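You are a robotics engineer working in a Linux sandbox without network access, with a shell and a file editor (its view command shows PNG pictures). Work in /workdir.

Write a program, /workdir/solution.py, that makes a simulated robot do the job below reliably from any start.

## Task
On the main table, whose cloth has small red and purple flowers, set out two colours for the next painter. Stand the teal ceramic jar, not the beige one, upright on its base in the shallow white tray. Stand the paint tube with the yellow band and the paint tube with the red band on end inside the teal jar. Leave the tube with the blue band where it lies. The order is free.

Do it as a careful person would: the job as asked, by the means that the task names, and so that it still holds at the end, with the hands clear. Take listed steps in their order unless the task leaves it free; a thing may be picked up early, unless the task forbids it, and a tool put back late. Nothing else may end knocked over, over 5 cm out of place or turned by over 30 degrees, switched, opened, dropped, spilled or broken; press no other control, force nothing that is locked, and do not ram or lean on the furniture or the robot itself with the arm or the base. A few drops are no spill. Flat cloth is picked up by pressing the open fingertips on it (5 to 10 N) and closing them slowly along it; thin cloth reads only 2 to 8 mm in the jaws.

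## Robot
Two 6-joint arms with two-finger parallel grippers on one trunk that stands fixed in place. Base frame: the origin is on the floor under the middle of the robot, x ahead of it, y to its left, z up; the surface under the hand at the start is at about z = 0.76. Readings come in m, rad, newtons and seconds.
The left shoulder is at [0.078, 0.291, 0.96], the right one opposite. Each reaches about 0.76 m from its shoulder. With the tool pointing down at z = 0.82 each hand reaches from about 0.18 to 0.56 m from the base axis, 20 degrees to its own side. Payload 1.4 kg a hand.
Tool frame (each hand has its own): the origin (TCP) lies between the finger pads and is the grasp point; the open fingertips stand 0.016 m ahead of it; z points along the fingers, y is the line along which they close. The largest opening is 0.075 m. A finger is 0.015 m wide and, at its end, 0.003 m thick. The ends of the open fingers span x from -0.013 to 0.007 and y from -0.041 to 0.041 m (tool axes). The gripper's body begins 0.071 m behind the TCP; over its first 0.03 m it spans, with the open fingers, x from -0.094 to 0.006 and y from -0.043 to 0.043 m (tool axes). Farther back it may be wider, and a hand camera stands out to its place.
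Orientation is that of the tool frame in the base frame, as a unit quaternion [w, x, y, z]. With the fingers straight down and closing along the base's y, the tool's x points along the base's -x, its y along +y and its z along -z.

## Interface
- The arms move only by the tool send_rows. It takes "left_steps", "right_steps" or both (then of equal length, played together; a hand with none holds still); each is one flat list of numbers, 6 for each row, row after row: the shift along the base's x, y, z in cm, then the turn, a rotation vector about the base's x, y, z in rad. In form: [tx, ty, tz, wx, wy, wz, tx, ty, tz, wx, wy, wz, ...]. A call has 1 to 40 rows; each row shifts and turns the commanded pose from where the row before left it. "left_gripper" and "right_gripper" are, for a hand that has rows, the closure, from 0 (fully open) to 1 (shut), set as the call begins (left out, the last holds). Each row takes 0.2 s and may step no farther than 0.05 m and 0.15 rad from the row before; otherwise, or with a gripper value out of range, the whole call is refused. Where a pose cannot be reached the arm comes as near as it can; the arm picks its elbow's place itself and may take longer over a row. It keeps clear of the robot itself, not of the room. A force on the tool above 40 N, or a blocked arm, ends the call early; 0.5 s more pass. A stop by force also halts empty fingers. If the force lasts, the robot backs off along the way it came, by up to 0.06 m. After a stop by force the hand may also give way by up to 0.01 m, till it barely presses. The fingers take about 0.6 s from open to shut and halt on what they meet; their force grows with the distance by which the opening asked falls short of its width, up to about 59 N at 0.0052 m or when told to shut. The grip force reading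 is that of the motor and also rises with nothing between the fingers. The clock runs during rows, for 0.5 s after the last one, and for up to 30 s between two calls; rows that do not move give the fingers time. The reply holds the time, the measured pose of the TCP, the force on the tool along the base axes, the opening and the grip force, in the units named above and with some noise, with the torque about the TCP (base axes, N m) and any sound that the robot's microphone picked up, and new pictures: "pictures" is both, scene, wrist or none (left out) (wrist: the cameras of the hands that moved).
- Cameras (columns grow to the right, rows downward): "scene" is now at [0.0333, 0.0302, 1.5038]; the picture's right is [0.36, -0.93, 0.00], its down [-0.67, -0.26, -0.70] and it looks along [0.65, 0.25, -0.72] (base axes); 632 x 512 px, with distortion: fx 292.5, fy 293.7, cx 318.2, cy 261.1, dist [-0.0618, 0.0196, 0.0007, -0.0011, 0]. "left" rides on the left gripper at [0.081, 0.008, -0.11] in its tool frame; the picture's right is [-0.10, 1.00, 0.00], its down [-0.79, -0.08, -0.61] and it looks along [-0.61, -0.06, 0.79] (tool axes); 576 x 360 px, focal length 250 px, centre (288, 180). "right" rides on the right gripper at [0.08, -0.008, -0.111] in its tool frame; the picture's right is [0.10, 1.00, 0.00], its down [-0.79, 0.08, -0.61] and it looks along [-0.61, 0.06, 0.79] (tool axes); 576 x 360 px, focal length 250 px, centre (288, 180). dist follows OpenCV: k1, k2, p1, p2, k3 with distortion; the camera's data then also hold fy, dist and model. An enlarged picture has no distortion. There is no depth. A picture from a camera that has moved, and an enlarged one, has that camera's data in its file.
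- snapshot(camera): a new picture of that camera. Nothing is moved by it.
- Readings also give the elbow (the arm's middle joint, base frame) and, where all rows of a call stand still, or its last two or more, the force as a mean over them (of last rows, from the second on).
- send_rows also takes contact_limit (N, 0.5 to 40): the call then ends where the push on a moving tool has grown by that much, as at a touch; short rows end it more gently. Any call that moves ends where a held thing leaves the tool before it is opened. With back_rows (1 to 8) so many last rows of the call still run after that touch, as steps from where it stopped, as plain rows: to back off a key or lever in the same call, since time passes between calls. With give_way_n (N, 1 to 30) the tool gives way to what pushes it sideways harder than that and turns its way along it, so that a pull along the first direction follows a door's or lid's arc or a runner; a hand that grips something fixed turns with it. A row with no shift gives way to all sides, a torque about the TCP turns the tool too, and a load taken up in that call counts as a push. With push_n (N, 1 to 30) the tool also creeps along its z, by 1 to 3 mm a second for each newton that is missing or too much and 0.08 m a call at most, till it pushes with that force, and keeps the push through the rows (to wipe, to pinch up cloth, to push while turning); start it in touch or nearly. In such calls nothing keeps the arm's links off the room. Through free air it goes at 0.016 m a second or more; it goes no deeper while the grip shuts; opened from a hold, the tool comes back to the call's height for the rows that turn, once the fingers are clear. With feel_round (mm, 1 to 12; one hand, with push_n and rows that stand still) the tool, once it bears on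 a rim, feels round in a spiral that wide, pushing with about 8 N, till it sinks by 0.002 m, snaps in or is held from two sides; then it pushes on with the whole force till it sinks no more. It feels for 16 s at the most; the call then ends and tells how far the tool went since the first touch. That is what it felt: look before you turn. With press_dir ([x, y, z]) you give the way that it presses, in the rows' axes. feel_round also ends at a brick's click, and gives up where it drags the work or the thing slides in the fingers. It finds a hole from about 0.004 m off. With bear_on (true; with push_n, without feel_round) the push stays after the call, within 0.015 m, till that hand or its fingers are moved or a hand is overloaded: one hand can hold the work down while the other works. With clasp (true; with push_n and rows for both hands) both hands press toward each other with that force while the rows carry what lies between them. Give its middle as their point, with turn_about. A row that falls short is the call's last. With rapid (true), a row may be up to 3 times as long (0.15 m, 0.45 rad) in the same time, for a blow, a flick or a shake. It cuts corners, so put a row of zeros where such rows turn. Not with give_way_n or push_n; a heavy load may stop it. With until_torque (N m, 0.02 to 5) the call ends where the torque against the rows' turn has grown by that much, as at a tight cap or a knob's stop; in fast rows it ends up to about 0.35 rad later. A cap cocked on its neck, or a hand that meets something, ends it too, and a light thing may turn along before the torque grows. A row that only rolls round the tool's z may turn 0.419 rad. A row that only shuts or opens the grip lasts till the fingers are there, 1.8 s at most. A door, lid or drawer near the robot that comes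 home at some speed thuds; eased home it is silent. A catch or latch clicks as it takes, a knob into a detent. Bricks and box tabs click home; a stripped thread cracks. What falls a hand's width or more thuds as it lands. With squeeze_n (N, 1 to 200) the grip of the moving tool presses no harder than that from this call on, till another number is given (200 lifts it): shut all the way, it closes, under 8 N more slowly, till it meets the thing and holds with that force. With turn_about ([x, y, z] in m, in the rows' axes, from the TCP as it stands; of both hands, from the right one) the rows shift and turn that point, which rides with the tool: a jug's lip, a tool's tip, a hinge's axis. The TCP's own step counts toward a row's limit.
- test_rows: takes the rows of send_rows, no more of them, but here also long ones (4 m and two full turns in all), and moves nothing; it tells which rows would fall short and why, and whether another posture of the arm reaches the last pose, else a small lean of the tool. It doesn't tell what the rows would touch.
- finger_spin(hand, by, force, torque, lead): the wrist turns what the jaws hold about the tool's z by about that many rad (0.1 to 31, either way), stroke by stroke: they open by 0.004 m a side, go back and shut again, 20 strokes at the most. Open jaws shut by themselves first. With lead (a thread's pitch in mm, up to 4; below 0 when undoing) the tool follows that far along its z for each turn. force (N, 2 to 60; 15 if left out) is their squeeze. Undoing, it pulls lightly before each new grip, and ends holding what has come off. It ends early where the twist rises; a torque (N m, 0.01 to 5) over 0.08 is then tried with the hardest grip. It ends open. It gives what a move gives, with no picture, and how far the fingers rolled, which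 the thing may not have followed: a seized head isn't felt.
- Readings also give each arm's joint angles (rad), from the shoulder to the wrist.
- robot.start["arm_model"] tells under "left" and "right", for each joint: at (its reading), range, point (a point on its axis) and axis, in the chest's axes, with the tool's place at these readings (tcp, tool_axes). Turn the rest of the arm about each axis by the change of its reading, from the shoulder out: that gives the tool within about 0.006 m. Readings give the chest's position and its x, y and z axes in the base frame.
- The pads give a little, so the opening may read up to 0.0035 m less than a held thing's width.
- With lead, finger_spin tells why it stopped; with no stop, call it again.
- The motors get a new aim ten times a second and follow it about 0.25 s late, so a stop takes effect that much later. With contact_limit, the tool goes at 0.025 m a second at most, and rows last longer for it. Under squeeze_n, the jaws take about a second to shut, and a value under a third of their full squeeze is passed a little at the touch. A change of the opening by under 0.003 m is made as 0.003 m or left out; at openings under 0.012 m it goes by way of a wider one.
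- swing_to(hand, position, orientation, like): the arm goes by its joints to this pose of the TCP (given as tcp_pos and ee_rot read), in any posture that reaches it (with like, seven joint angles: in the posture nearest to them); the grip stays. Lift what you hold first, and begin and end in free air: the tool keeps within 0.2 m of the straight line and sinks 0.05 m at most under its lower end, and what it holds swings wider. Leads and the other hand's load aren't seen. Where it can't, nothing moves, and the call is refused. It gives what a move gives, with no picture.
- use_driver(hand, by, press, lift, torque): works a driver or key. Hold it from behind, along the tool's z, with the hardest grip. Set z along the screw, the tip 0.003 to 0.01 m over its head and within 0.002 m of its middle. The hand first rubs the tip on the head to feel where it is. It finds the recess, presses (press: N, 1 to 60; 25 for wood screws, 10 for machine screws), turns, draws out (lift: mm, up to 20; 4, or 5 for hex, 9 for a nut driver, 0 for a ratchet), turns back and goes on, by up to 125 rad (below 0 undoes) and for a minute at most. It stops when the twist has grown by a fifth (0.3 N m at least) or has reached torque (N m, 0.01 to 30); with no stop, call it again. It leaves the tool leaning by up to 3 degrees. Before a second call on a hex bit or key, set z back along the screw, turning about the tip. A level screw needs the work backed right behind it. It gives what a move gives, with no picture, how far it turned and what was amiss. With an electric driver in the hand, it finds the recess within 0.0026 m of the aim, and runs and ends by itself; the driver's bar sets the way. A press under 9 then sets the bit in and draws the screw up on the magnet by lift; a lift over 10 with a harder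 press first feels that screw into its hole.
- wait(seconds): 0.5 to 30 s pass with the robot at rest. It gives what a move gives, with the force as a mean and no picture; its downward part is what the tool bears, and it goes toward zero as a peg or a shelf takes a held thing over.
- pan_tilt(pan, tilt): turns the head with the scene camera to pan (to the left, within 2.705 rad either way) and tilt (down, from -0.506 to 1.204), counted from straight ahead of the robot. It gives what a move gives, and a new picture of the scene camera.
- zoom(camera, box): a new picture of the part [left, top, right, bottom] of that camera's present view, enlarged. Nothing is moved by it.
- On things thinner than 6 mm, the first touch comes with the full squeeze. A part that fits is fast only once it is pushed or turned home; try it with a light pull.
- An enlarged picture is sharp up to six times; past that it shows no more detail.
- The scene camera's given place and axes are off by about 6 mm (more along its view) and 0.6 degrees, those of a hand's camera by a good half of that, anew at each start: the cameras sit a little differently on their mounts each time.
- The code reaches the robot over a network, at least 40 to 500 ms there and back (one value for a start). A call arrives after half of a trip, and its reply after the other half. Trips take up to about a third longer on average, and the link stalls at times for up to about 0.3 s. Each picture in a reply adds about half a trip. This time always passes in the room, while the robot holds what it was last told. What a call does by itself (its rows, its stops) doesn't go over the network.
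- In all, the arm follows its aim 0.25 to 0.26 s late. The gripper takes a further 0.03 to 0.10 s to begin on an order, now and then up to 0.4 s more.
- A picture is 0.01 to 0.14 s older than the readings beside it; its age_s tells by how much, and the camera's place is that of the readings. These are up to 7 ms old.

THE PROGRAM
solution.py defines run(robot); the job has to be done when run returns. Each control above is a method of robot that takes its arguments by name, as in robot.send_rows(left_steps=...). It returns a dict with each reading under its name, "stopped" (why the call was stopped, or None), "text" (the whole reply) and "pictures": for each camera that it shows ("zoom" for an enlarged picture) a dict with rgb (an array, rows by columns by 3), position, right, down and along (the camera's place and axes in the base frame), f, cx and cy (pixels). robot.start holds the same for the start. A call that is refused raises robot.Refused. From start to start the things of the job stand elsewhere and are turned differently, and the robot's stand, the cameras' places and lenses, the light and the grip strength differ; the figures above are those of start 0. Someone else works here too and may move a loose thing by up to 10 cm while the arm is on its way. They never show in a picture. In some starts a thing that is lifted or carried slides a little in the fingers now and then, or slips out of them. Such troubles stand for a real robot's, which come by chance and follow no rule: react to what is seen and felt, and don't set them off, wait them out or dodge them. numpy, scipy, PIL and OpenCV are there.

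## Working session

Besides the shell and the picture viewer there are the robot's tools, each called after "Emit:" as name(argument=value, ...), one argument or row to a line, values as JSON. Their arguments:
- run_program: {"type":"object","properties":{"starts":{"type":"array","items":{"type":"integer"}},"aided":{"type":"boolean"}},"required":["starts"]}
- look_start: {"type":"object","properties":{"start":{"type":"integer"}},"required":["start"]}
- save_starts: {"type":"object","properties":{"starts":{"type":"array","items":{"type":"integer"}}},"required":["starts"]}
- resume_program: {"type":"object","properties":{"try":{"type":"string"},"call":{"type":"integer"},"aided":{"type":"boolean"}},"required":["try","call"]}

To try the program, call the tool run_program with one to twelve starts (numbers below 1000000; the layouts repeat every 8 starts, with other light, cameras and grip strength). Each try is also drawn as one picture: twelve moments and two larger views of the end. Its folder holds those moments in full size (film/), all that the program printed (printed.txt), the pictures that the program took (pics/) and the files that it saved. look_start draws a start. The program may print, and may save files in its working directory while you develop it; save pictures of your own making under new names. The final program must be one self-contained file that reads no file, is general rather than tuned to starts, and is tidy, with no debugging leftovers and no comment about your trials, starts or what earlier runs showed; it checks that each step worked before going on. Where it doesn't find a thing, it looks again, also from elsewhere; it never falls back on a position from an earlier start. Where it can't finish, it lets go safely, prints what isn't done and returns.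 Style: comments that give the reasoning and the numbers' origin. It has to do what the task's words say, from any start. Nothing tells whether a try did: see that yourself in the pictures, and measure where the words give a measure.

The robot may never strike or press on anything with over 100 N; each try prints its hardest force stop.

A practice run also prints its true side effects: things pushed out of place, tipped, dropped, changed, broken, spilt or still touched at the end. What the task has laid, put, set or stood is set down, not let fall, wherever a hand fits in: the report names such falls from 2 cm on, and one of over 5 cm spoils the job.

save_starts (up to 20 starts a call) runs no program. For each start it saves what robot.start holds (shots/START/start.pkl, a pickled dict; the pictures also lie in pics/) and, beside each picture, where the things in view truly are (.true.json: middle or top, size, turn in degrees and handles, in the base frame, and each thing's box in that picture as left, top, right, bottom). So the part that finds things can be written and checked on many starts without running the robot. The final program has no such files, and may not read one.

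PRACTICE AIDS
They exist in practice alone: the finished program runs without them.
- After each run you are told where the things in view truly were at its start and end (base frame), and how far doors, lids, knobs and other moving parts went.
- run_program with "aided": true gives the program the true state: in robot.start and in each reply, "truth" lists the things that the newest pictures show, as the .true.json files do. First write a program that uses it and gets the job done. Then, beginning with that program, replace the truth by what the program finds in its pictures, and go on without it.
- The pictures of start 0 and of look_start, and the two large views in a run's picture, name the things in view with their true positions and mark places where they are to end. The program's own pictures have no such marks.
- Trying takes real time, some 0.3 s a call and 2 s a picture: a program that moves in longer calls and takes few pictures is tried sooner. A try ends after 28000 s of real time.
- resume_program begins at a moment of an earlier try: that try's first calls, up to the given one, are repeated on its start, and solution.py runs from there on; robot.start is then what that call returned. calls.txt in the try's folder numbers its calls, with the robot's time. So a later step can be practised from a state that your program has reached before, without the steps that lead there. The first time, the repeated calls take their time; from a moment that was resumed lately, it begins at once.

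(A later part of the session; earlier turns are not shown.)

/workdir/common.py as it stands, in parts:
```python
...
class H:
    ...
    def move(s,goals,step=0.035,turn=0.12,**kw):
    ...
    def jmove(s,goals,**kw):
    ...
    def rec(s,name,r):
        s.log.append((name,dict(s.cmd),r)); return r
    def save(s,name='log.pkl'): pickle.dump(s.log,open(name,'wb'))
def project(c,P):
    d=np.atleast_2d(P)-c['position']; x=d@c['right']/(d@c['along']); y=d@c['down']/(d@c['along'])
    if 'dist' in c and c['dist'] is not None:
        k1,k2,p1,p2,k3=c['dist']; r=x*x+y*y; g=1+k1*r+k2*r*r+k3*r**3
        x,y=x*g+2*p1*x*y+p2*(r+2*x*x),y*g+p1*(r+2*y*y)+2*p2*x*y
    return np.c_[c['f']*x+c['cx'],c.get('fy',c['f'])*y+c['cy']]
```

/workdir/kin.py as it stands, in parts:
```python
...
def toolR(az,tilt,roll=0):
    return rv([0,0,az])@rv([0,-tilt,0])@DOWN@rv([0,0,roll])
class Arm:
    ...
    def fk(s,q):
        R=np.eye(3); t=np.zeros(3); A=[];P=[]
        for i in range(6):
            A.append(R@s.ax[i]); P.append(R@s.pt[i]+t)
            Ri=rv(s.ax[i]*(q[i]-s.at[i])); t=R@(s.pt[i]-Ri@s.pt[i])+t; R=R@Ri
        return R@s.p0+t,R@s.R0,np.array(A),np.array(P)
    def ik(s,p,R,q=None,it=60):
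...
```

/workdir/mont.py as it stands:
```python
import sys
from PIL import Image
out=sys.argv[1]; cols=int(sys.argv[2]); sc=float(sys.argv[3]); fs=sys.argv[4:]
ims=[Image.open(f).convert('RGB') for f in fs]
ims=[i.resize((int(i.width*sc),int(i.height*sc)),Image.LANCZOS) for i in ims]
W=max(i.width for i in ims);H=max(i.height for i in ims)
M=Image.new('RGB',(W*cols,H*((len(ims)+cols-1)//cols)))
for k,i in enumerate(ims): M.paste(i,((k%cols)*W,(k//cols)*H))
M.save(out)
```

View /workdir/tmp/a.png

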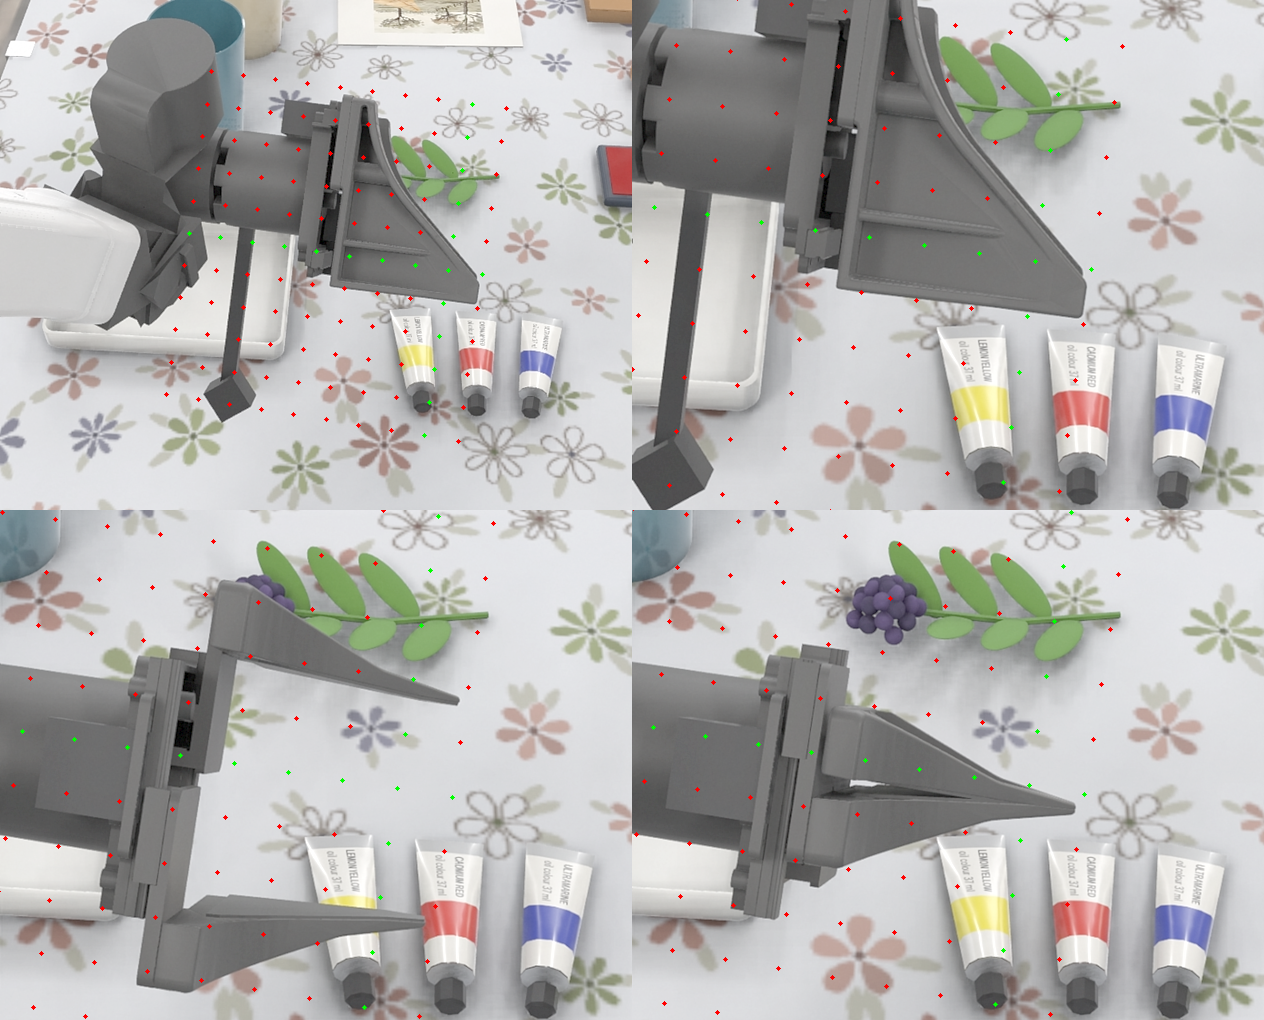

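```bash
cd /workdir; cat > t2.py <<'EOF'
from kin import *
import pickle
np.set_printoptions(precision=3,suppress=True,linewidth=150)
d=pickle.load(open('shots/0/start.pkl','rb'))
L=Arm(d,'left');Rr=Arm(d,'right')
def handover(P,azg,lean,a,b=np.radians(24)):
    Rg=toolR(azg,a+np.pi/2-lean)
    uc=Rg@[-np.cos(a),0,np.sin(a)]; w=Rg[:,1]; n=np.cross(uc,w)
    out=[]
    for sg in (1,-1):
        y=sg*n; u=-uc; v=np.cross(y,u)
        z=u*np.cos(b)-v*np.sin(b); x=np.cross(y,z)
        out.append(L.ik(P+uc*0.065,np.c_[x,y,z],it=200))
    return Rr.ik(P,Rg,it=200),min(out,key=lambda t:t[1])
for P in ([.36,0,.9],[.42,0,.9],[.45,0.02,.9]):
  for azg in (.7,1.0):
    for lean in (20,35,50):
        g,r=handover(np.array(P),azg,np.radians(lean),np.radians(22))
        print(P,azg,lean,g[0],round(g[1],3),r[0],round(r[1],3))
EOF
python3 t2.py
cat > e1.py <<'EOF'
def run(robot):
    h=H(robot)
    park={'left':([0.22,0.48,1.0],toolR(0.8,0.2)),'right':([0.22,-0.48,1.0],toolR(-0.8,0.2))}
    r=h.jmove(park)
    r=h.rec('pt',robot.pan_tilt(pan=0.0,tilt=0.9)); c=r['pictures']['scene']
    def z(P,w,name='zoom'):
        u,v=project(c,P)[0]
        r=h.rec(name,robot.zoom(camera='scene',box=[int(u-w),int(v-w*.81),int(u+w),int(v+w*.81)]))
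    for P in ([.75,.17,.76],[.75,-.25,.76],[.36,.17,.76],[.36,-.2,.76]): z(P,100,'tile')
    z([.518,-.07,.77],52);z([.7,.18,.8],60)
    for p,R in [([.45,-.1,.92],toolR(.3,0)),([.5,-.07,.84],toolR(0,.38)),([.5,-.07,.81],toolR(0,.38)),([.35,-.1,.88],toolR(1.5,0.1)),([.35,-.2,.88],toolR(-.8,0.1)),([.42,0,.9],toolR(.7,1.0))]:
        h.jmove({'right':(p,R)},pictures='wrist',hold=2)
    h.jmove({'right':park['right']})
    for p,R in [([.42,.1,.95],toolR(-.3,0)),([.58,.18,.98],toolR(-.25,.42)),([.58,.18,.88],toolR(-.25,.42)),([.42,0,.95],toolR(-.7,.4)),([.58,.2,.92],toolR(-.2,.8)),([.58,.2,.92],toolR(-.2,1.2))]:
        h.jmove({'left':(p,R)},pictures='wrist',hold=2)
    h.move({'left':([.70,.16,.95],toolR(-.2,1.2))},pictures='both',hold=2)
    h.move({'left':([.775,.14,.93],toolR(-.22,1.22))},pictures='both',hold=2,left_gripper=0.5)
    z([.76,.16,.88],52)
    h.save()
EOF
cat kin.py common.py e1.py > solution.py
```

```text
[0.36, 0, 0.9] 0.7 20 [ 0.84   0.524  2.752 -1.536  1.711 -0.005] 0.064 [ 0.585  0.454  1.384  0.965  1.143 -0.137] 0.0
[0.36, 0, 0.9] 0.7 35 [ 0.832  0.222  2.653 -1.076  1.699  0.03 ] 0.0 [ 0.464  0.574  1.305  1.044  0.873 -0.194] 0.0
[0.36, 0, 0.9] 0.7 50 [ 0.82   0.105  2.45  -0.493  1.677  0.057] 0.0 [ 0.371  0.738  1.193  1.173  0.628 -0.283] 0.0
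[0.36, 0, 0.9] 1.0 20 [ 0.647  0.532  2.726 -1.536  1.219  0.012] 0.057 [0.597 0.325 1.578 0.789 1.264 0.172] 0.0
[0.36, 0, 0.9] 1.0 35 [ 0.667  0.232  2.633 -1.054  1.247 -0.078] 0.0 [0.458 0.354 1.649 0.707 0.968 0.156] 0.0
[0.36, 0, 0.9] 1.0 50 [ 0.695  0.115  2.432 -0.468  1.303 -0.147] 0.0 [0.344 0.432 1.702 0.62  0.687 0.156] 0.0
[0.42, 0, 0.9] 0.7 20 [ 0.69   0.582  2.555 -1.536  1.562  0.   ] 0.02 [ 0.513  0.704  0.989  1.142  1.121 -0.212] 0.0
[0.42, 0, 0.9] 0.7 35 [ 0.691  0.339  2.472 -1.013  1.562 -0.002] 0.0 [ 0.408  0.878  0.788  1.304  0.863 -0.265] 0.0
[0.42, 0, 0.9] 0.7 50 [ 0.692  0.25   2.27  -0.461  1.564 -0.004] 0.0 [ 0.329  1.176  0.379  1.536  0.628 -0.352] 0.019
[0.42, 0, 0.9] 1.0 20 [ 0.531  0.6    2.503 -1.536  1.103  0.017] 0.011 [0.52  0.54  1.265 0.91  1.232 0.098] 0.0
[0.42, 0, 0.9] 1.0 35 [ 0.553  0.36   2.424 -0.963  1.136 -0.107] 0.0 [0.398 0.581 1.31  0.858 0.944 0.09 ] 0.0
[0.42, 0, 0.9] 1.0 50 [ 0.585  0.273  2.226 -0.403  1.207 -0.204] 0.0 [0.3   0.663 1.337 0.806 0.671 0.09 ] 0.0
[0.45, 0.02, 0.9] 0.7 20 [ 0.679  0.635  2.399 -1.498  1.551  0.001] 0.0 [ 0.447  0.828  0.77   1.268  1.102 -0.283] 0.0
[0.45, 0.02, 0.9] 0.7 35 [ 0.68   0.431  2.315 -0.949  1.552 -0.004] 0.0 [ 0.348  1.146  0.272  1.536  0.854 -0.336] 0.016
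[0.45, 0.02, 0.9] 0.7 50 [ 0.682  0.363  2.11  -0.414  1.555 -0.009] 0.0 [ 0.274  1.143  0.452  1.504  0.627 -0.396] 0.061
[0.45, 0.02, 0.9] 1.0 20 [ 0.537  0.655  2.346 -1.469  1.109  0.017] 0.0 [0.45  0.627 1.124 0.987 1.203 0.029] 0.0
[0.45, 0.02, 0.9] 1.0 35 [ 0.556  0.453  2.265 -0.898  1.14  -0.106] 0.0 [0.333 0.69  1.128 0.975 0.921 0.015] 0.0
[0.45, 0.02, 0.9] 1.0 50 [ 0.585  0.387  2.063 -0.353  1.207 -0.204] 0.0 [ 0.241  0.791  1.112  0.975  0.654 -0.001] 0.0
```

Emit:
run_program(
  starts=[0,1,4,7],
  aided=true,
)

```text
start 0: the program ran to its end; ended at 63 s after 24 calls; force stops 0; side effects: none; picture: runs/004_start0/film.png
truly, at the start (base frame, m): brush jar middle [0.78, 0.16, 0.825], turned 90.0 degrees; white paint tray top [0.58, 0.16, 0.763], turned 90.0 degrees; lemon yellow paint tube middle [0.518, -0.05, 0.771], turned -174.0 degrees; brush jar top [0.78, 0.16, 0.764], turned 90.0 degrees; cadmium red paint tube middle [0.518, -0.1, 0.771], turned 178.0 degrees; ultramarine paint tube middle [0.518, -0.149, 0.771], turned 170.0 degrees; paint tray middle [0.58, 0.16, 0.772], turned 90.0 degrees; drawing pencil middle [0.52, -0.34, 0.764], turned 110.0 degrees
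truly, at the end (base frame, m): brush jar middle [0.734, 0.126, 0.825], turned 90.0 degrees; white paint tray top [0.58, 0.16, 0.763], turned 90.0 degrees; lemon yellow paint tube middle [0.518, -0.05, 0.771], turned -174.0 degrees; cadmium red paint tube middle [0.518, -0.1, 0.771], turned 178.0 degrees; brush jar middle [0.926, 0.135, 0.825], turned 90.0 degrees; silk flower sprig middle [0.72, -0.05, 0.78], turned 100.0 degrees; paint tray middle [0.58, 0.16, 0.772], turned 90.0 degrees; smudged mount middle [1.0, -0.06, 0.761], turned 93.0 degrees; drawing pencil middle [0.52, -0.34, 0.764], turned 110.0 degrees; ultramarine paint tube middle [0.518, -0.149, 0.771], turned 170.0 degrees; paper sign middle [0.54, -0.64, 0.76], its own corners [[0.658, -0.501, 0.76], [0.449, -0.483, 0.76], [0.423, -0.779, 0.76], [0.632, -0.797, 0.76]], 100% lying open
left t 3.5 cmd [0.22 0.48 1.  ] err [-0.0001  0.0001  0.0013] [-0.1  0.2 -0.2] F [2.5, 2.0, 3.0] w 0.0751 0.0 stop None []
right t 3.5 cmd [ 0.22 -0.48  1.  ] err [-0.0008 -0.0011  0.0009] [ 0.2  0.3 -0.2] F [2.9, -4.0, 2.7] w 0.0751 0.2 stop None []
right t 14.7 cmd [ 0.4499 -0.1     0.92  ] err [ 0.0074  0.0051 -0.0011] [ 1.3 -1.8  0.2] F [-1.3, -0.8, 1.0] w 0.0751 0.1 stop None []
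right t 17.2 cmd [ 0.5  -0.07  0.84] err [-0.0017 -0.0007 -0.0098] [-0.1  1.   0.1] F [5.3, 3.4, 0.0] w 0.0751 0.1 stop None []
right t 19.2 cmd [ 0.5  -0.07  0.81] err [0.002  0.0022 0.0078] [ 0.8 -0.7  0.2] F [0.7, -0.8, 2.2] w 0.0751 0.1 stop None []
right t 23.3 cmd [ 0.35 -0.1   0.88] err [ 0.0015 -0.0004 -0.0033] [-0.2  0.1 -0.6] F [3.4, 1.8, 0.3] w 0.0751 0.1 stop None []
right t 28.6 cmd [ 0.35 -0.2   0.88] err [-0.001   0.0008 -0.0018] [0.1 0.4 0.2] F [3.2, 0.6, -0.8] w 0.0751 0.1 stop None []
right t 33.1 cmd [ 0.42 -0.    0.9 ] err [ 0.0024 -0.0014  0.0041] [ 0.3 -0.1 -0.8] F [1.1, 0.1, 1.7] w 0.0751 0.1 stop None []
right t 38.2 cmd [ 0.22 -0.48  1.  ] err [-0.0009 -0.0001 -0.0038] [ 0.4  0.7 -0.1] F [-1.1, 2.3, -3.2] w 0.0751 0.1 stop None []
left t 42.7 cmd [0.42 0.1  0.95] err [ 0.0025 -0.0023  0.0039] [-1.1 -1.2 -0.5] F [-10.2, 6.6, -2.8] w 0.0751 0.0 stop None []
IK fail left 0.004904637631948864 [ 0.2265  1.0549  0.2403  1.4077  1.5611 -0.0217]
left t 45.5 cmd [0.5773 0.1806 0.9784] err [-0.0044 -0.0002 -0.015 ] [0.7 2.6 0.4] F [1.0, -1.0, -3.8] w 0.0751 0.2 stop None []
left t 47.7 cmd [0.58 0.18 0.88] err [-0.0001 -0.0011 -0.0045] [0.3 0.9 0.2] F [12.4, -3.1, 2.0] w 0.0751 0.1 stop None []
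left t 50.8 cmd [0.42 0.   0.95] err [-0.0007 -0.0007 -0.0056] [-0.   0.5 -0. ] F [3.5, -2.9, -0.2] w 0.0751 0.1 stop None []
left t 53.9 cmd [0.58 0.2  0.92] err [-0.0015  0.0005 -0.0076] [ 0.4  0.9 -0.1] F [4.9, -1.0, -0.6] w 0.0751 0.0 stop None []
left t 56.4 cmd [0.58 0.2  0.92] err [ 0.0003 -0.0005 -0.0064] [0.5 0.7 0.1] F [1.7, -1.4, -1.4] w 0.0751 0.0 stop None []
left t 58.9 cmd [0.7  0.16 0.95] err [0.0002 0.0012 0.0073] [-0.1 -1.  -0.1] F [-6.4, 3.0, 0.0] w 0.0751 0.2 stop None []
left t 61.4 cmd [0.775 0.14  0.93 ] err [0.0052 0.0021 0.034 ] [-0.9 -4.1  0.6] F [-15.0, 5.1, -0.2] w 0.0381 0.0 stop None []

start 1: the program ran to its end; ended at 54 s after 24 calls; force stops 0; side effects: none; picture: runs/004_start1/film.png
truly, at the start (base frame, m): brush jar middle [0.78, 0.21, 0.825], turned 90.0 degrees; white paint tray top [0.58, 0.21, 0.763], turned 90.0 degrees; lemon yellow paint tube middle [0.518, 0.0, 0.771], turned -174.0 degrees; brush jar top [0.78, 0.21, 0.764], turned 90.0 degrees; cadmium red paint tube middle [0.518, -0.05, 0.771], turned 178.0 degrees; ultramarine paint tube middle [0.518, -0.099, 0.771], turned 170.0 degrees; paint tray middle [0.58, 0.21, 0.772], turned 90.0 degrees; drawing pencil middle [0.52, -0.29, 0.764], turned 110.0 degrees
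truly, at the end (base frame, m): brush jar middle [0.78, 0.21, 0.825], turned 90.0 degrees; white paint tray top [0.58, 0.21, 0.763], turned 90.0 degrees; lemon yellow paint tube middle [0.518, 0.0, 0.771], turned -174.0 degrees; cadmium red paint tube middle [0.518, -0.05, 0.771], turned 178.0 degrees; brush jar middle [0.926, 0.185, 0.825], turned 90.0 degrees; silk flower sprig middle [0.72, 0.0, 0.78], turned 100.0 degrees; paint tray middle [0.58, 0.21, 0.772], turned 90.0 degrees; smudged mount middle [1.0, -0.01, 0.761], turned 93.0 degrees; ultramarine paint tube middle [0.518, -0.099, 0.771], turned 170.0 degrees; red ink pad middle [0.74, -0.23, 0.767], turned 90.0 degrees; paper sign middle [0.54, -0.59, 0.76], its own corners [[0.658, -0.451, 0.76], [0.449, -0.433, 0.76], [0.423, -0.729, 0.76], [0.632, -0.747, 0.76]], 100% lying open; drawing pencil middle [0.52, -0.29, 0.764], turned 110.0 degrees; sold stamp middle [0.88, -0.25, 0.796], turned 90.0 degrees
left t 3.3 cmd [0.22 0.48 1.  ] err [ 0.      0.0003 -0.0001] [-0.3  0.2  0.4] F [3.4, 1.2, 2.1] w 0.075 0.1 stop None []
right t 3.3 cmd [ 0.22 -0.48  1.  ] err [ 0.0012 -0.0022  0.0009] [ 0.2  0.4 -0.2] F [4.7, -2.8, 3.5] w 0.075 0.0 stop None []
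right t 11.7 cmd [ 0.4499 -0.1     0.92  ] err [-0.0009 -0.0016  0.0024] [ 0.4 -0.2  0.3] F [-6.1, -3.2, -1.6] w 0.075 0.1 stop None []
right t 13.8 cmd [ 0.5  -0.07  0.84] err [-0.0001 -0.0019 -0.0063] [-0.3  1.   0.3] F [6.2, 2.0, -0.3] w 0.075 0.1 stop None []
right t 15.3 cmd [ 0.5  -0.07  0.81] err [0.0048 0.0007 0.0102] [ 0.7 -0.7  0.2] F [0.3, -0.3, 1.6] w 0.075 0.1 stop None []
right t 19.0 cmd [ 0.35 -0.1   0.88] err [ 0.0029  0.0001 -0.0025] [-0.3 -0.3 -0.7] F [3.9, 1.9, 1.1] w 0.075 0.0 stop None []
right t 23.9 cmd [ 0.35 -0.2   0.88] err [-0.0006  0.0017 -0.0019] [0.3 0.6 0.6] F [1.4, 1.5, -0.7] w 0.075 0.1 stop None []
right t 28.0 cmd [ 0.42 -0.    0.9 ] err [ 0.0026 -0.001   0.0053] [ 0.4 -0.2 -0.5] F [0.0, -0.7, 2.1] w 0.075 0.0 stop None []
right t 32.8 cmd [ 0.22 -0.48  1.  ] err [ 0.0006  0.0003 -0.0048] [ 0.5  0.4 -0.3] F [1.7, 0.4, -1.9] w 0.075 0.0 stop None []
left t 36.9 cmd [0.42 0.1  0.95] err [-0.0008 -0.0008  0.0033] [-0.2 -0.3 -0.1] F [-6.3, 3.7, -2.0] w 0.075 0.1 stop None []
IK fail left 0.004822647911310018 [ 0.2261  1.0544  0.2402  1.4085  1.5609 -0.022 ]
left t 39.3 cmd [0.5774 0.1806 0.9785] err [0.0012 0.0005 0.0022] [ 0.  -0.4  0.2] F [-2.6, 0.8, -0.7] w 0.075 0.1 stop None []
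left t 41.2 cmd [0.58 0.18 0.88] err [-0.0052  0.0015 -0.0101] [0.5 1.6 0.2] F [-5.6, 1.7, -2.3] w 0.075 0.1 stop None []
left t 43.9 cmd [0.42 0.   0.95] err [-0.0006 -0.0003 -0.0056] [ 0.2  0.4 -0. ] F [3.6, -2.5, 0.6] w 0.075 0.1 stop None []
left t 46.6 cmd [0.58 0.2  0.92] err [-0.0003 -0.0006 -0.0055] [0.3 0.9 0.1] F [2.8, -0.7, -1.6] w 0.075 0.1 stop None []
left t 48.7 cmd [0.58 0.2  0.92] err [ 0.0005 -0.0006 -0.0058] [0.1 0.9 0.2] F [3.5, -0.1, -1.1] w 0.075 0.1 stop None []
left t 50.8 cmd [0.7  0.16 0.95] err [-0.0011  0.0006  0.0052] [ 0.  -0.6 -0. ] F [-6.9, 2.3, -0.4] w 0.075 0.0 stop None []
left t 52.9 cmd [0.775 0.14  0.93 ] err [0.0026 0.0016 0.0128] [-0.3 -1.3  0.4] F [7.3, -2.0, 0.3] w 0.0381 0.0 stop None []

start 4: the program ran to its end; ended at 62 s after 24 calls; force stops 0; side effects: none; picture: runs/004_start4/film.png
truly, at the start (base frame, m): brush jar middle [0.78, 0.16, 0.825], turned 90.0 degrees; white paint tray top [0.58, 0.16, 0.763], turned 90.0 degrees; lemon yellow paint tube middle [0.518, -0.05, 0.771], turned -174.0 degrees; brush jar top [0.78, 0.16, 0.764], turned 90.0 degrees; cadmium red paint tube middle [0.518, -0.1, 0.771], turned 178.0 degrees; ultramarine paint tube middle [0.518, -0.149, 0.771], turned 170.0 degrees; paint tray middle [0.58, 0.16, 0.772], turned 90.0 degrees; drawing pencil middle [0.52, -0.34, 0.764], turned 110.0 degrees
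truly, at the end (base frame, m): brush jar middle [0.78, 0.16, 0.825], turned 90.0 degrees; white paint tray top [0.58, 0.16, 0.763], turned 90.0 degrees; lemon yellow paint tube middle [0.518, -0.05, 0.771], turned -174.0 degrees; cadmium red paint tube middle [0.518, -0.1, 0.771], turned 178.0 degrees; brush jar middle [0.926, 0.135, 0.825], turned 90.0 degrees; silk flower sprig middle [0.72, -0.05, 0.78], turned 100.0 degrees; paint tray middle [0.58, 0.16, 0.772], turned 90.0 degrees; smudged mount middle [1.0, -0.06, 0.761], turned 93.0 degrees; drawing pencil middle [0.52, -0.34, 0.764], turned 110.0 degrees; ultramarine paint tube middle [0.518, -0.149, 0.771], turned 170.0 degrees; paper sign middle [0.54, -0.64, 0.76], its own corners [[0.658, -0.501, 0.76], [0.449, -0.483, 0.76], [0.423, -0.779, 0.76], [0.632, -0.797, 0.76]], 100% lying open
left t 3.2 cmd [0.22 0.48 1.  ] err [0.0002 0.     0.0003] [-0.2  0.3 -0.1] F [3.2, 2.4, 2.3] w 0.0749 0.1 stop None []
right t 3.2 cmd [ 0.22 -0.48  1.  ] err [ 0.0003 -0.0001 -0.0004] [-0.1  0.3 -0.3] F [3.1, -2.2, 3.0] w 0.0749 0.0 stop None []
right t 14.1 cmd [ 0.4499 -0.1     0.92  ] err [-0.0011  0.0012  0.0048] [ 0.4 -0.4  0.1] F [-3.2, -1.3, 0.5] w 0.0749 0.1 stop None []
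right t 16.6 cmd [ 0.5  -0.07  0.84] err [-0.0004 -0.0005 -0.0052] [-0.1  0.9 -0. ] F [4.2, 1.6, -0.2] w 0.0749 0.1 stop None []
right t 18.5 cmd [ 0.5  -0.07  0.81] err [0.0033 0.0016 0.009 ] [ 0.8 -0.7 -0.1] F [1.4, 0.4, 2.8] w 0.0749 0.1 stop None []
right t 22.5 cmd [ 0.35 -0.1   0.88] err [ 0.0009 -0.001  -0.0033] [-0.3  0.  -0.6] F [2.6, 1.9, -0.4] w 0.0749 0.1 stop None []
right t 27.8 cmd [ 0.35 -0.2   0.88] err [ 0.0008  0.0013 -0.0019] [0.4 0.5 0.2] F [2.8, 0.8, -0.1] w 0.0749 0.1 stop None []
right t 32.2 cmd [ 0.42 -0.    0.9 ] err [ 0.0035 -0.0021  0.0046] [ 0.3 -0.1 -0.9] F [-0.8, -1.2, 1.3] w 0.0749 0.0 stop None []
right t 37.3 cmd [ 0.22 -0.48  1.  ] err [ 0.0005  0.0017 -0.0032] [ 0.4  0.7 -0.6] F [-0.1, 0.7, -2.2] w 0.0749 0.0 stop None []
left t 41.9 cmd [0.42 0.1  0.95] err [ 0.0045 -0.004   0.0029] [-1.  -1.2 -0.1] F [-1.2, 0.8, 0.2] w 0.0749 0.1 stop None []
IK fail left 0.004950728402083391 [ 0.2261  1.0547  0.2401  1.408   1.5608 -0.0222]
left t 44.7 cmd [0.5773 0.1806 0.9784] err [-0.0038  0.0008 -0.0103] [0.5 2.1 0.3] F [-0.7, 0.2, -0.6] w 0.0749 0.1 stop None []
left t 47.0 cmd [0.58 0.18 0.88] err [ 0.0028 -0.0006 -0.0029] [ 0.1 -0.   0.1] F [8.9, -2.5, 0.8] w 0.0749 0.1 stop None []
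left t 50.0 cmd [0.42 0.   0.95] err [ 0.0002 -0.0011 -0.0038] [ 0.1  0.4 -0.1] F [3.8, -2.3, -0.9] w 0.0749 0.1 stop None []
left t 53.1 cmd [0.58 0.2  0.92] err [ 0.0003 -0.0015 -0.0063] [ 0.2  0.9 -0.1] F [5.9, -0.6, 1.0] w 0.0749 0.1 stop None []
left t 55.6 cmd [0.58 0.2  0.92] err [ 0.0015 -0.001  -0.0059] [ 0.4  1.  -0.2] F [4.7, -0.9, -0.5] w 0.0749 0.1 stop None []
left t 58.0 cmd [0.7  0.16 0.95] err [-0.0009  0.0011  0.0069] [ 0.  -0.4 -0.4] F [-6.5, 2.2, -0.1] w 0.0749 0.1 stop None []
left t 60.5 cmd [0.775 0.14  0.93 ] err [0.0036 0.0017 0.0245] [-0.6 -2.7  0.4] F [-16.3, 4.6, 0.3] w 0.0381 0.0 stop None []

start 7: the program ran to its end; ended at 47 s after 24 calls; force stops 0; side effects: none; picture: runs/004_start7/film.png
truly, at the start (base frame, m): brush jar middle [0.78, 0.16, 0.825], turned 90.0 degrees; white paint tray top [0.58, 0.16, 0.763], turned 90.0 degrees; lemon yellow paint tube middle [0.518, -0.05, 0.771], turned -174.0 degrees; cadmium red paint tube middle [0.518, -0.1, 0.771], turned 178.0 degrees; ultramarine paint tube middle [0.518, -0.15, 0.771], turned 170.0 degrees; paint tray middle [0.58, 0.16, 0.772], turned 90.0 degrees; drawing pencil middle [0.52, -0.34, 0.764], turned 110.0 degrees
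truly, at the end (base frame, m): brush jar middle [0.834, 0.203, 0.825], turned 90.0 degrees; white paint tray top [0.58, 0.16, 0.763], turned 90.0 degrees; lemon yellow paint tube middle [0.518, -0.05, 0.771], turned -174.0 degrees; cadmium red paint tube middle [0.518, -0.1, 0.771], turned 178.0 degrees; brush jar middle [0.926, 0.135, 0.825], turned 90.0 degrees; silk flower sprig middle [0.72, -0.05, 0.78], turned 100.0 degrees; paint tray middle [0.58, 0.16, 0.772], turned 90.0 degrees; smudged mount middle [1.0, -0.06, 0.761], turned 93.0 degrees; drawing pencil middle [0.52, -0.34, 0.764], turned 110.0 degrees; paper sign middle [0.54, -0.64, 0.76], its own corners [[0.658, -0.501, 0.76], [0.448, -0.483, 0.76], [0.422, -0.779, 0.76], [0.632, -0.797, 0.76]], 100% lying open; ultramarine paint tube middle [0.518, -0.15, 0.771], turned 170.0 degrees
left t 3.4 cmd [0.22 0.48 1.  ] err [ 0.0003  0.0011 -0.0004] [0.2 0.4 0.1] F [4.2, 2.5, 2.0] w 0.0749 0.0 stop None []
right t 3.4 cmd [ 0.22 -0.48  1.  ] err [-0.0004 -0.0009  0.0002] [-0.   0.5 -0.2] F [3.4, -4.0, 4.0] w 0.0749 0.1 stop None []
right t 9.6 cmd [ 0.4499 -0.1     0.92  ] err [-0.0013  0.0019  0.0074] [ 0.5 -0.5  0.4] F [-1.4, -0.4, -0.1] w 0.0749 0.0 stop None []
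right t 11.4 cmd [ 0.5  -0.07  0.84] err [-0.0057 -0.0038 -0.0128] [-1.   1.9  0.2] F [-1.3, -1.5, -2.1] w 0.0749 0.0 stop None []
right t 12.6 cmd [ 0.5  -0.07  0.81] err [0.0048 0.0018 0.0117] [ 0.8 -1.1  0.2] F [0.2, -0.6, 1.8] w 0.0749 0.1 stop None []
right t 16.0 cmd [ 0.35 -0.1   0.88] err [ 0.0014 -0.0005 -0.0017] [-0.4 -0.1 -0.4] F [3.0, 2.1, -0.3] w 0.0749 0.0 stop None []
right t 20.6 cmd [ 0.35 -0.2   0.88] err [-0.0004  0.0019 -0.0012] [-0.   0.5  0.9] F [2.7, 0.7, -0.6] w 0.0749 0.0 stop None []
right t 24.5 cmd [ 0.42 -0.    0.9 ] err [0.0019 0.0001 0.0061] [ 0.4 -0.5 -0.7] F [0.5, -0.1, 3.3] w 0.0749 0.0 stop None []
right t 28.9 cmd [ 0.22 -0.48  1.  ] err [ 0.001   0.0005 -0.0032] [ 0.2  0.3 -0.2] F [0.9, 1.0, -3.0] w 0.0749 0.0 stop None []
left t 32.9 cmd [0.42 0.1  0.95] err [-0.0009  0.0001  0.0028] [-0.6 -0.4 -0.1] F [-4.0, 1.9, -0.3] w 0.0749 0.1 stop None []
IK fail left 0.004759520760124733 [ 0.2251  1.0545  0.2399  1.409   1.5607 -0.0226]
left t 34.9 cmd [0.5774 0.1806 0.9785] err [-0.0009  0.0004 -0.0004] [0.1 0.2 0.2] F [0.8, -0.6, 0.5] w 0.0749 0.0 stop None []
left t 36.5 cmd [0.5799 0.18   0.88  ] err [-0.0001 -0.0005 -0.004 ] [ 0.2 -0.   0.2] F [8.1, -1.7, 1.2] w 0.0749 0.1 stop None []
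left t 39.0 cmd [0.42 0.   0.95] err [ 0.0031 -0.0019 -0.0045] [-0.2  0.1 -0.2] F [4.4, -4.0, 1.8] w 0.0749 0.0 stop None []
left t 41.4 cmd [0.58 0.2  0.92] err [-0.0009 -0.0004 -0.0068] [0.4 0.9 0. ] F [5.2, -1.7, -1.0] w 0.0749 0.0 stop None []
left t 43.2 cmd [0.58 0.2  0.92] err [ 0.0001 -0.     -0.0058] [0.3 0.7 0.1] F [3.5, -1.1, -0.9] w 0.0749 0.0 stop None []
left t 45.0 cmd [0.7  0.16 0.95] err [-0.0014  0.0021  0.0064] [-0.  -0.9 -0.2] F [-6.5, 1.6, -0.6] w 0.0749 0.1 stop None []
left t 46.7 cmd [0.775 0.14  0.93 ] err [0.0006 0.0019 0.008 ] [-0.2 -0.8  0.3] F [-16.6, 4.5, 1.2] w 0.0378 0.0 stop None []
```

```bash
cd /workdir; ls runs/004_start7/pics | tr '\n' ' '; P=runs/004_start7/pics; Q=runs/004_start4/pics; python3 mont.py tmp/a.png 3 0.7 $P/017_left.png $P/019_left.png $P/020_left.png $P/021_left.png $P/022_left.png $P/023_left.png $Q/022_left.png $Q/023_left.png $Q/024_zoom.png
cat > t3.py <<'EOF'
from kin import *
import pickle
np.set_printoptions(precision=3,suppress=True,linewidth=150)
for s in (0,1,4,7):
    d=pickle.load(open(f'shots/{s}/start.pkl','rb')); A=Arm(d,'left')
    L=pickle.load(open(f'runs/004_start{s}/log.pkl','rb'))
    print([ (r['t'],[t['centre'] for t in r['truth'] if t['name']=='brush jar' and 'centre' in t][:1]) for n,c,r in L[-9:] if n=='move'])
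    for n,c,r in L[-5:-1]:
        q=np.array(r['left_joint angles'])[[0,1,3,4,5,6]]; qc,e=A.ik(*c['left'],q,200)
        print(s,qc,q-qc,A.fk(q)[0]-r['left_tcp_pos'])
EOF
python3 t3.py
```

```text
000_left.json 000_left.png 000_right.json 000_right.png 000_scene.json 000_scene.png 002_scene.json 002_scene.png 003_zoom.json 003_zoom.png 004_zoom.json 004_zoom.png 005_zoom.json 005_zoom.png 006_zoom.json 006_zoom.png 007_zoom.json 007_zoom.png 008_zoom.json 008_zoom.png 009_right.json 009_right.png 011_right.json 011_right.png 012_right.json 012_right.png 013_right.json 013_right.png 015_right.json 015_right.png 016_right.json 016_right.png 019_left.json 019_left.png 021_left.json 021_left.png 022_left.json 022_left.png 023_left.json 023_left.png 025_left.json 025_left.png 026_left.json 026_left.png 027_left.json 027_left.png 027_scene.json 027_scene.png 028_left.json 028_left.png 028_scene.json 028_scene.png 029_zoom.json 029_zoom.png [(42.7, [[0.78, 0.16, 0.825]]), (45.5, [[0.78, 0.16, 0.825]]), (47.7, [[0.78, 0.16, 0.825]]), (50.8, [[0.78, 0.16, 0.825]]), (53.9, [[0.78, 0.16, 0.825]]), (56.4, [[0.78, 0.16, 0.825]]), (58.9, [[0.734, 0.126, 0.825]]), (61.4, [[0.734, 0.126, 0.825]])]
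0 [ 0.189  0.5    1.604  0.238  1.563 -0.008] [-0.001  0.011  0.005 -0.001 -0.001 -0.004] [-0.  0. -0.]
0 [ 0.188  0.4    2.073 -0.531  1.559 -0.005] [ 0.002  0.014 -0.007  0.007  0.007 -0.004] [0.    0.001 0.001]
0 [ 0.22   0.777  1.315 -0.151  1.589  0.007] [-0.004 -0.014  0.011 -0.015 -0.004 -0.004] [0.    0.001 0.   ]
0 [0.221 1.248 0.522 0.151 1.571 0.   ] [-0.003 -0.038  0.005 -0.039  0.009  0.002] [-0.  0. -0.]
[(36.9, [[0.78, 0.21, 0.825]]), (39.3, [[0.78, 0.21, 0.825]]), (41.2, [[0.78, 0.21, 0.825]]), (43.9, [[0.78, 0.21, 0.825]]), (46.6, [[0.78, 0.21, 0.825]]), (48.7, [[0.78, 0.21, 0.825]]), (50.8, [[0.78, 0.21, 0.825]]), (52.9, [[0.78, 0.21, 0.825]])]
1 [ 0.189  0.499  1.604  0.239  1.562 -0.008] [ 0.001  0.014 -0.007  0.009  0.004  0.001] [-0.     0.001 -0.   ]
1 [ 0.187  0.399  2.073 -0.531  1.558 -0.005] [ 0.001  0.015 -0.008  0.009  0.004  0.003] [ 0.  0. -0.]
1 [ 0.22   0.776  1.317 -0.152  1.589  0.007] [-0.    -0.013  0.013 -0.01  -0.001 -0.004] [-0.    -0.    -0.001]
1 [0.221 1.247 0.525 0.15  1.571 0.   ] [-0.003 -0.006 -0.021  0.002  0.005  0.002] [0.    0.001 0.   ]
[(41.9, [[0.78, 0.16, 0.825]]), (44.7, [[0.78, 0.16, 0.825]]), (47.0, [[0.78, 0.16, 0.825]]), (50.0, [[0.78, 0.16, 0.825]]), (53.1, [[0.78, 0.16, 0.825]]), (55.6, [[0.78, 0.16, 0.825]]), (58.0, [[0.78, 0.16, 0.825]]), (60.5, [[0.78, 0.16, 0.825]])]
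4 [ 0.189  0.5    1.603  0.239  1.562 -0.008] [ 0.003  0.018 -0.011  0.009  0.002 -0.001] [-0. -0. -0.]
4 [ 0.187  0.4    2.072 -0.53   1.558 -0.005] [ 0.001  0.017 -0.014  0.015  0.001 -0.004] [-0.     0.001 -0.   ]
4 [ 0.22   0.777  1.315 -0.151  1.589  0.007] [-0.004 -0.016  0.008  0.001 -0.009 -0.007] [-0.     0.001 -0.   ]
4 [0.221 1.249 0.52  0.152 1.571 0.   ] [-0.005 -0.031  0.005 -0.023  0.002 -0.   ] [-0.     0.001  0.   ]
[(32.9, [[0.78, 0.16, 0.825]]), (34.9, [[0.78, 0.16, 0.825]]), (36.5, [[0.78, 0.16, 0.825]]), (39.0, [[0.78, 0.16, 0.825]]), (41.4, [[0.78, 0.16, 0.825]]), (43.2, [[0.78, 0.16, 0.825]]), (45.0, [[0.834, 0.203, 0.825]]), (46.7, [[0.834, 0.203, 0.825]])]
7 [ 0.188  0.499  1.604  0.238  1.562 -0.009] [ 0.004  0.014 -0.002  0.005  0.007 -0.   ] [-0.    -0.001 -0.   ]
7 [ 0.186  0.399  2.074 -0.531  1.558 -0.005] [ 0.002  0.013 -0.004  0.004  0.006 -0.002] [-0.  0. -0.]
7 [ 0.219  0.776  1.317 -0.151  1.589  0.007] [-0.003 -0.02   0.02  -0.015 -0.006 -0.004] [-0. -0.  0.]
7 [ 0.22   1.243  0.531  0.147  1.571 -0.   ] [-0.002 -0.016  0.014 -0.013  0.005  0.002] [ 0.  0. -0.]Traceback (most recent call last):
  File "/workdir/mont.py", line 4, in <module>
    ims=[Image.open(f).convert('RGB') for f in fs]
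         ~~~~~~~~~~^^^
    fp = builtins.open(filename, "rb")
FileNotFoundError: [Errno 2] No such file or directory: 'runs/004_start7/pics/017_left.png'
```

View /workdir/tmp/a.png

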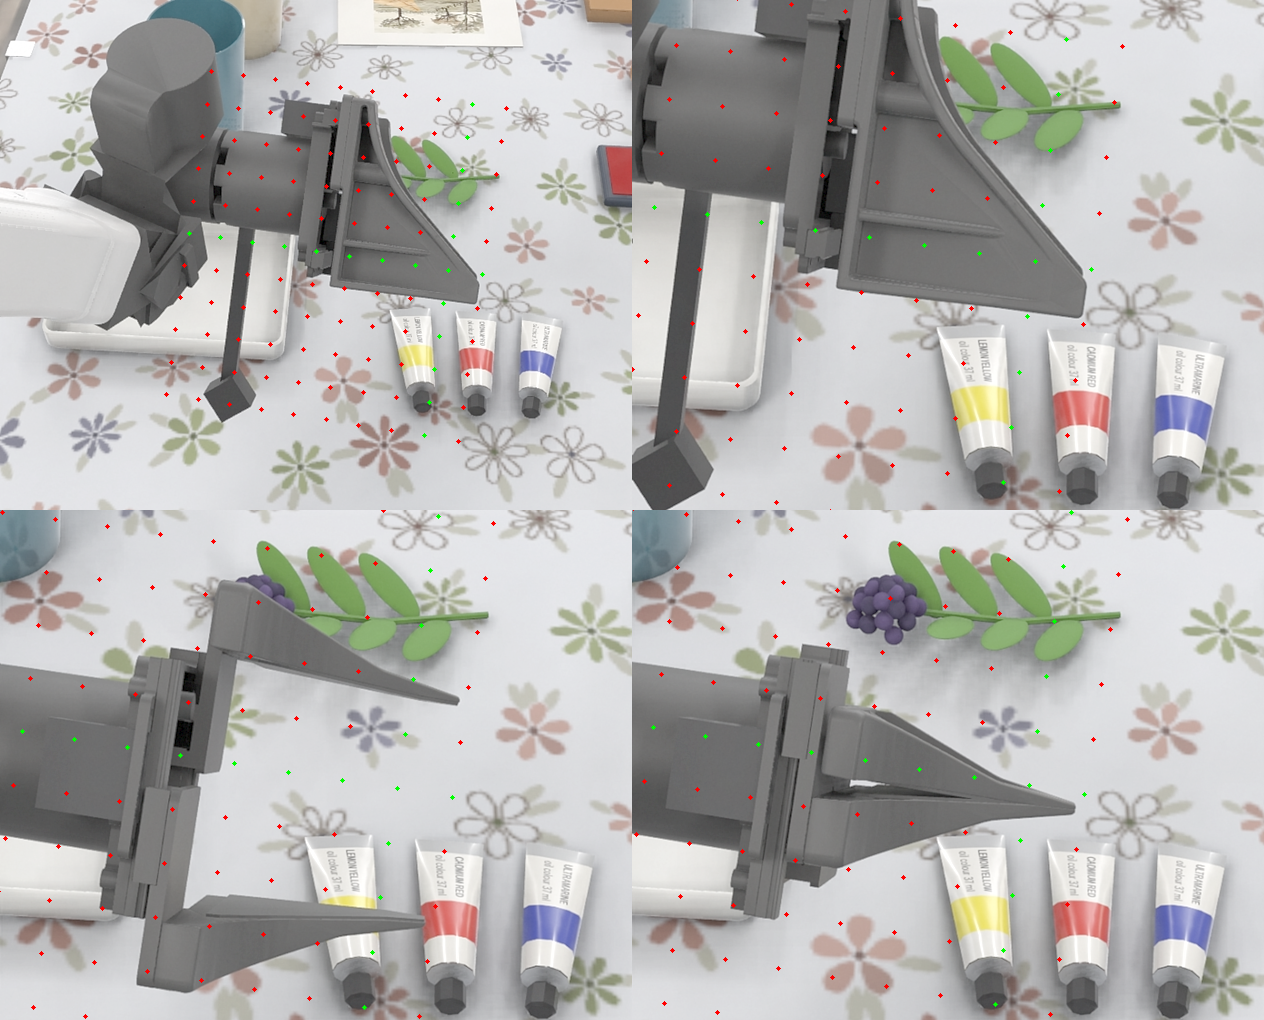

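```bash
cd /workdir; P=runs/004_start7/pics; Q=runs/004_start4/pics; python3 mont.py tmp/a.png 3 0.7 $P/012_right.png $P/021_left.png $P/025_left.png $P/026_left.png $P/027_left.png $P/029_zoom.png $Q/027_left.png $Q/028_left.png $Q/029_zoom.png || ls $Q
```

```text
000_left.json
000_left.png
000_right.json
000_right.png
000_scene.json
000_scene.png
002_scene.json
002_scene.png
003_zoom.json
003_zoom.png
004_zoom.json
004_zoom.png
005_zoom.json
005_zoom.png
006_zoom.json
006_zoom.png
007_zoom.json
007_zoom.png
008_zoom.json
008_zoom.png
009_right.json
009_right.png
011_right.json
011_right.png
012_right.json
012_right.png
013_right.json
013_right.png
015_right.json
015_right.png
017_right.json
017_right.png
020_left.json
020_left.png
021_left.json
021_left.png
023_left.json
023_left.png
024_left.json
024_left.png
026_left.json
026_left.png
027_left.json
027_left.png
029_left.json
029_left.png
029_scene.json
029_scene.png
030_left.json
030_left.png
030_scene.json
030_scene.png
031_zoom.json
031_zoom.pngTraceback (most recent call last):
  File "/workdir/mont.py", line 4, in <module>
    ims=[Image.open(f).convert('RGB') for f in fs]
         ~~~~~~~~~~^^^
    fp = builtins.open(filename, "rb")
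FileNotFoundError: [Errno 2] No such file or directory: 'runs/004_start4/pics/028_left.png'
```

View /workdir/tmp/a.png

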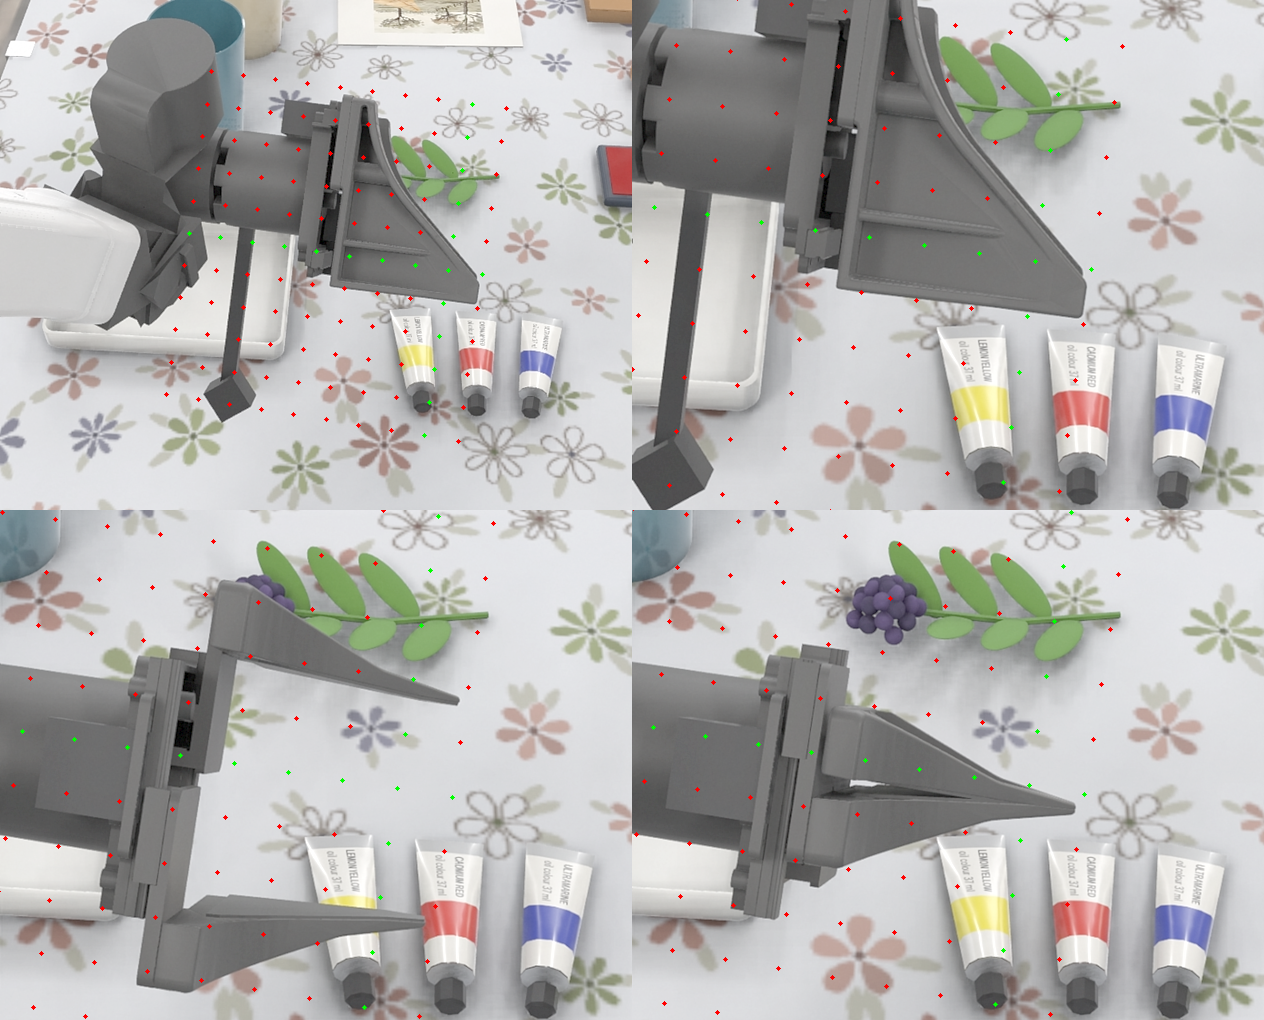

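```bash
cd /workdir; rm tmp/a.png; P=runs/004_start7/pics; Q=runs/004_start4/pics; python3 mont.py tmp/a.png 3 0.7 $P/012_right.png $P/021_left.png $P/025_left.png $P/026_left.png $P/027_left.png $P/029_zoom.png $Q/029_left.png $Q/030_left.png $Q/031_zoom.png && echo ok
```

```text
ok
```

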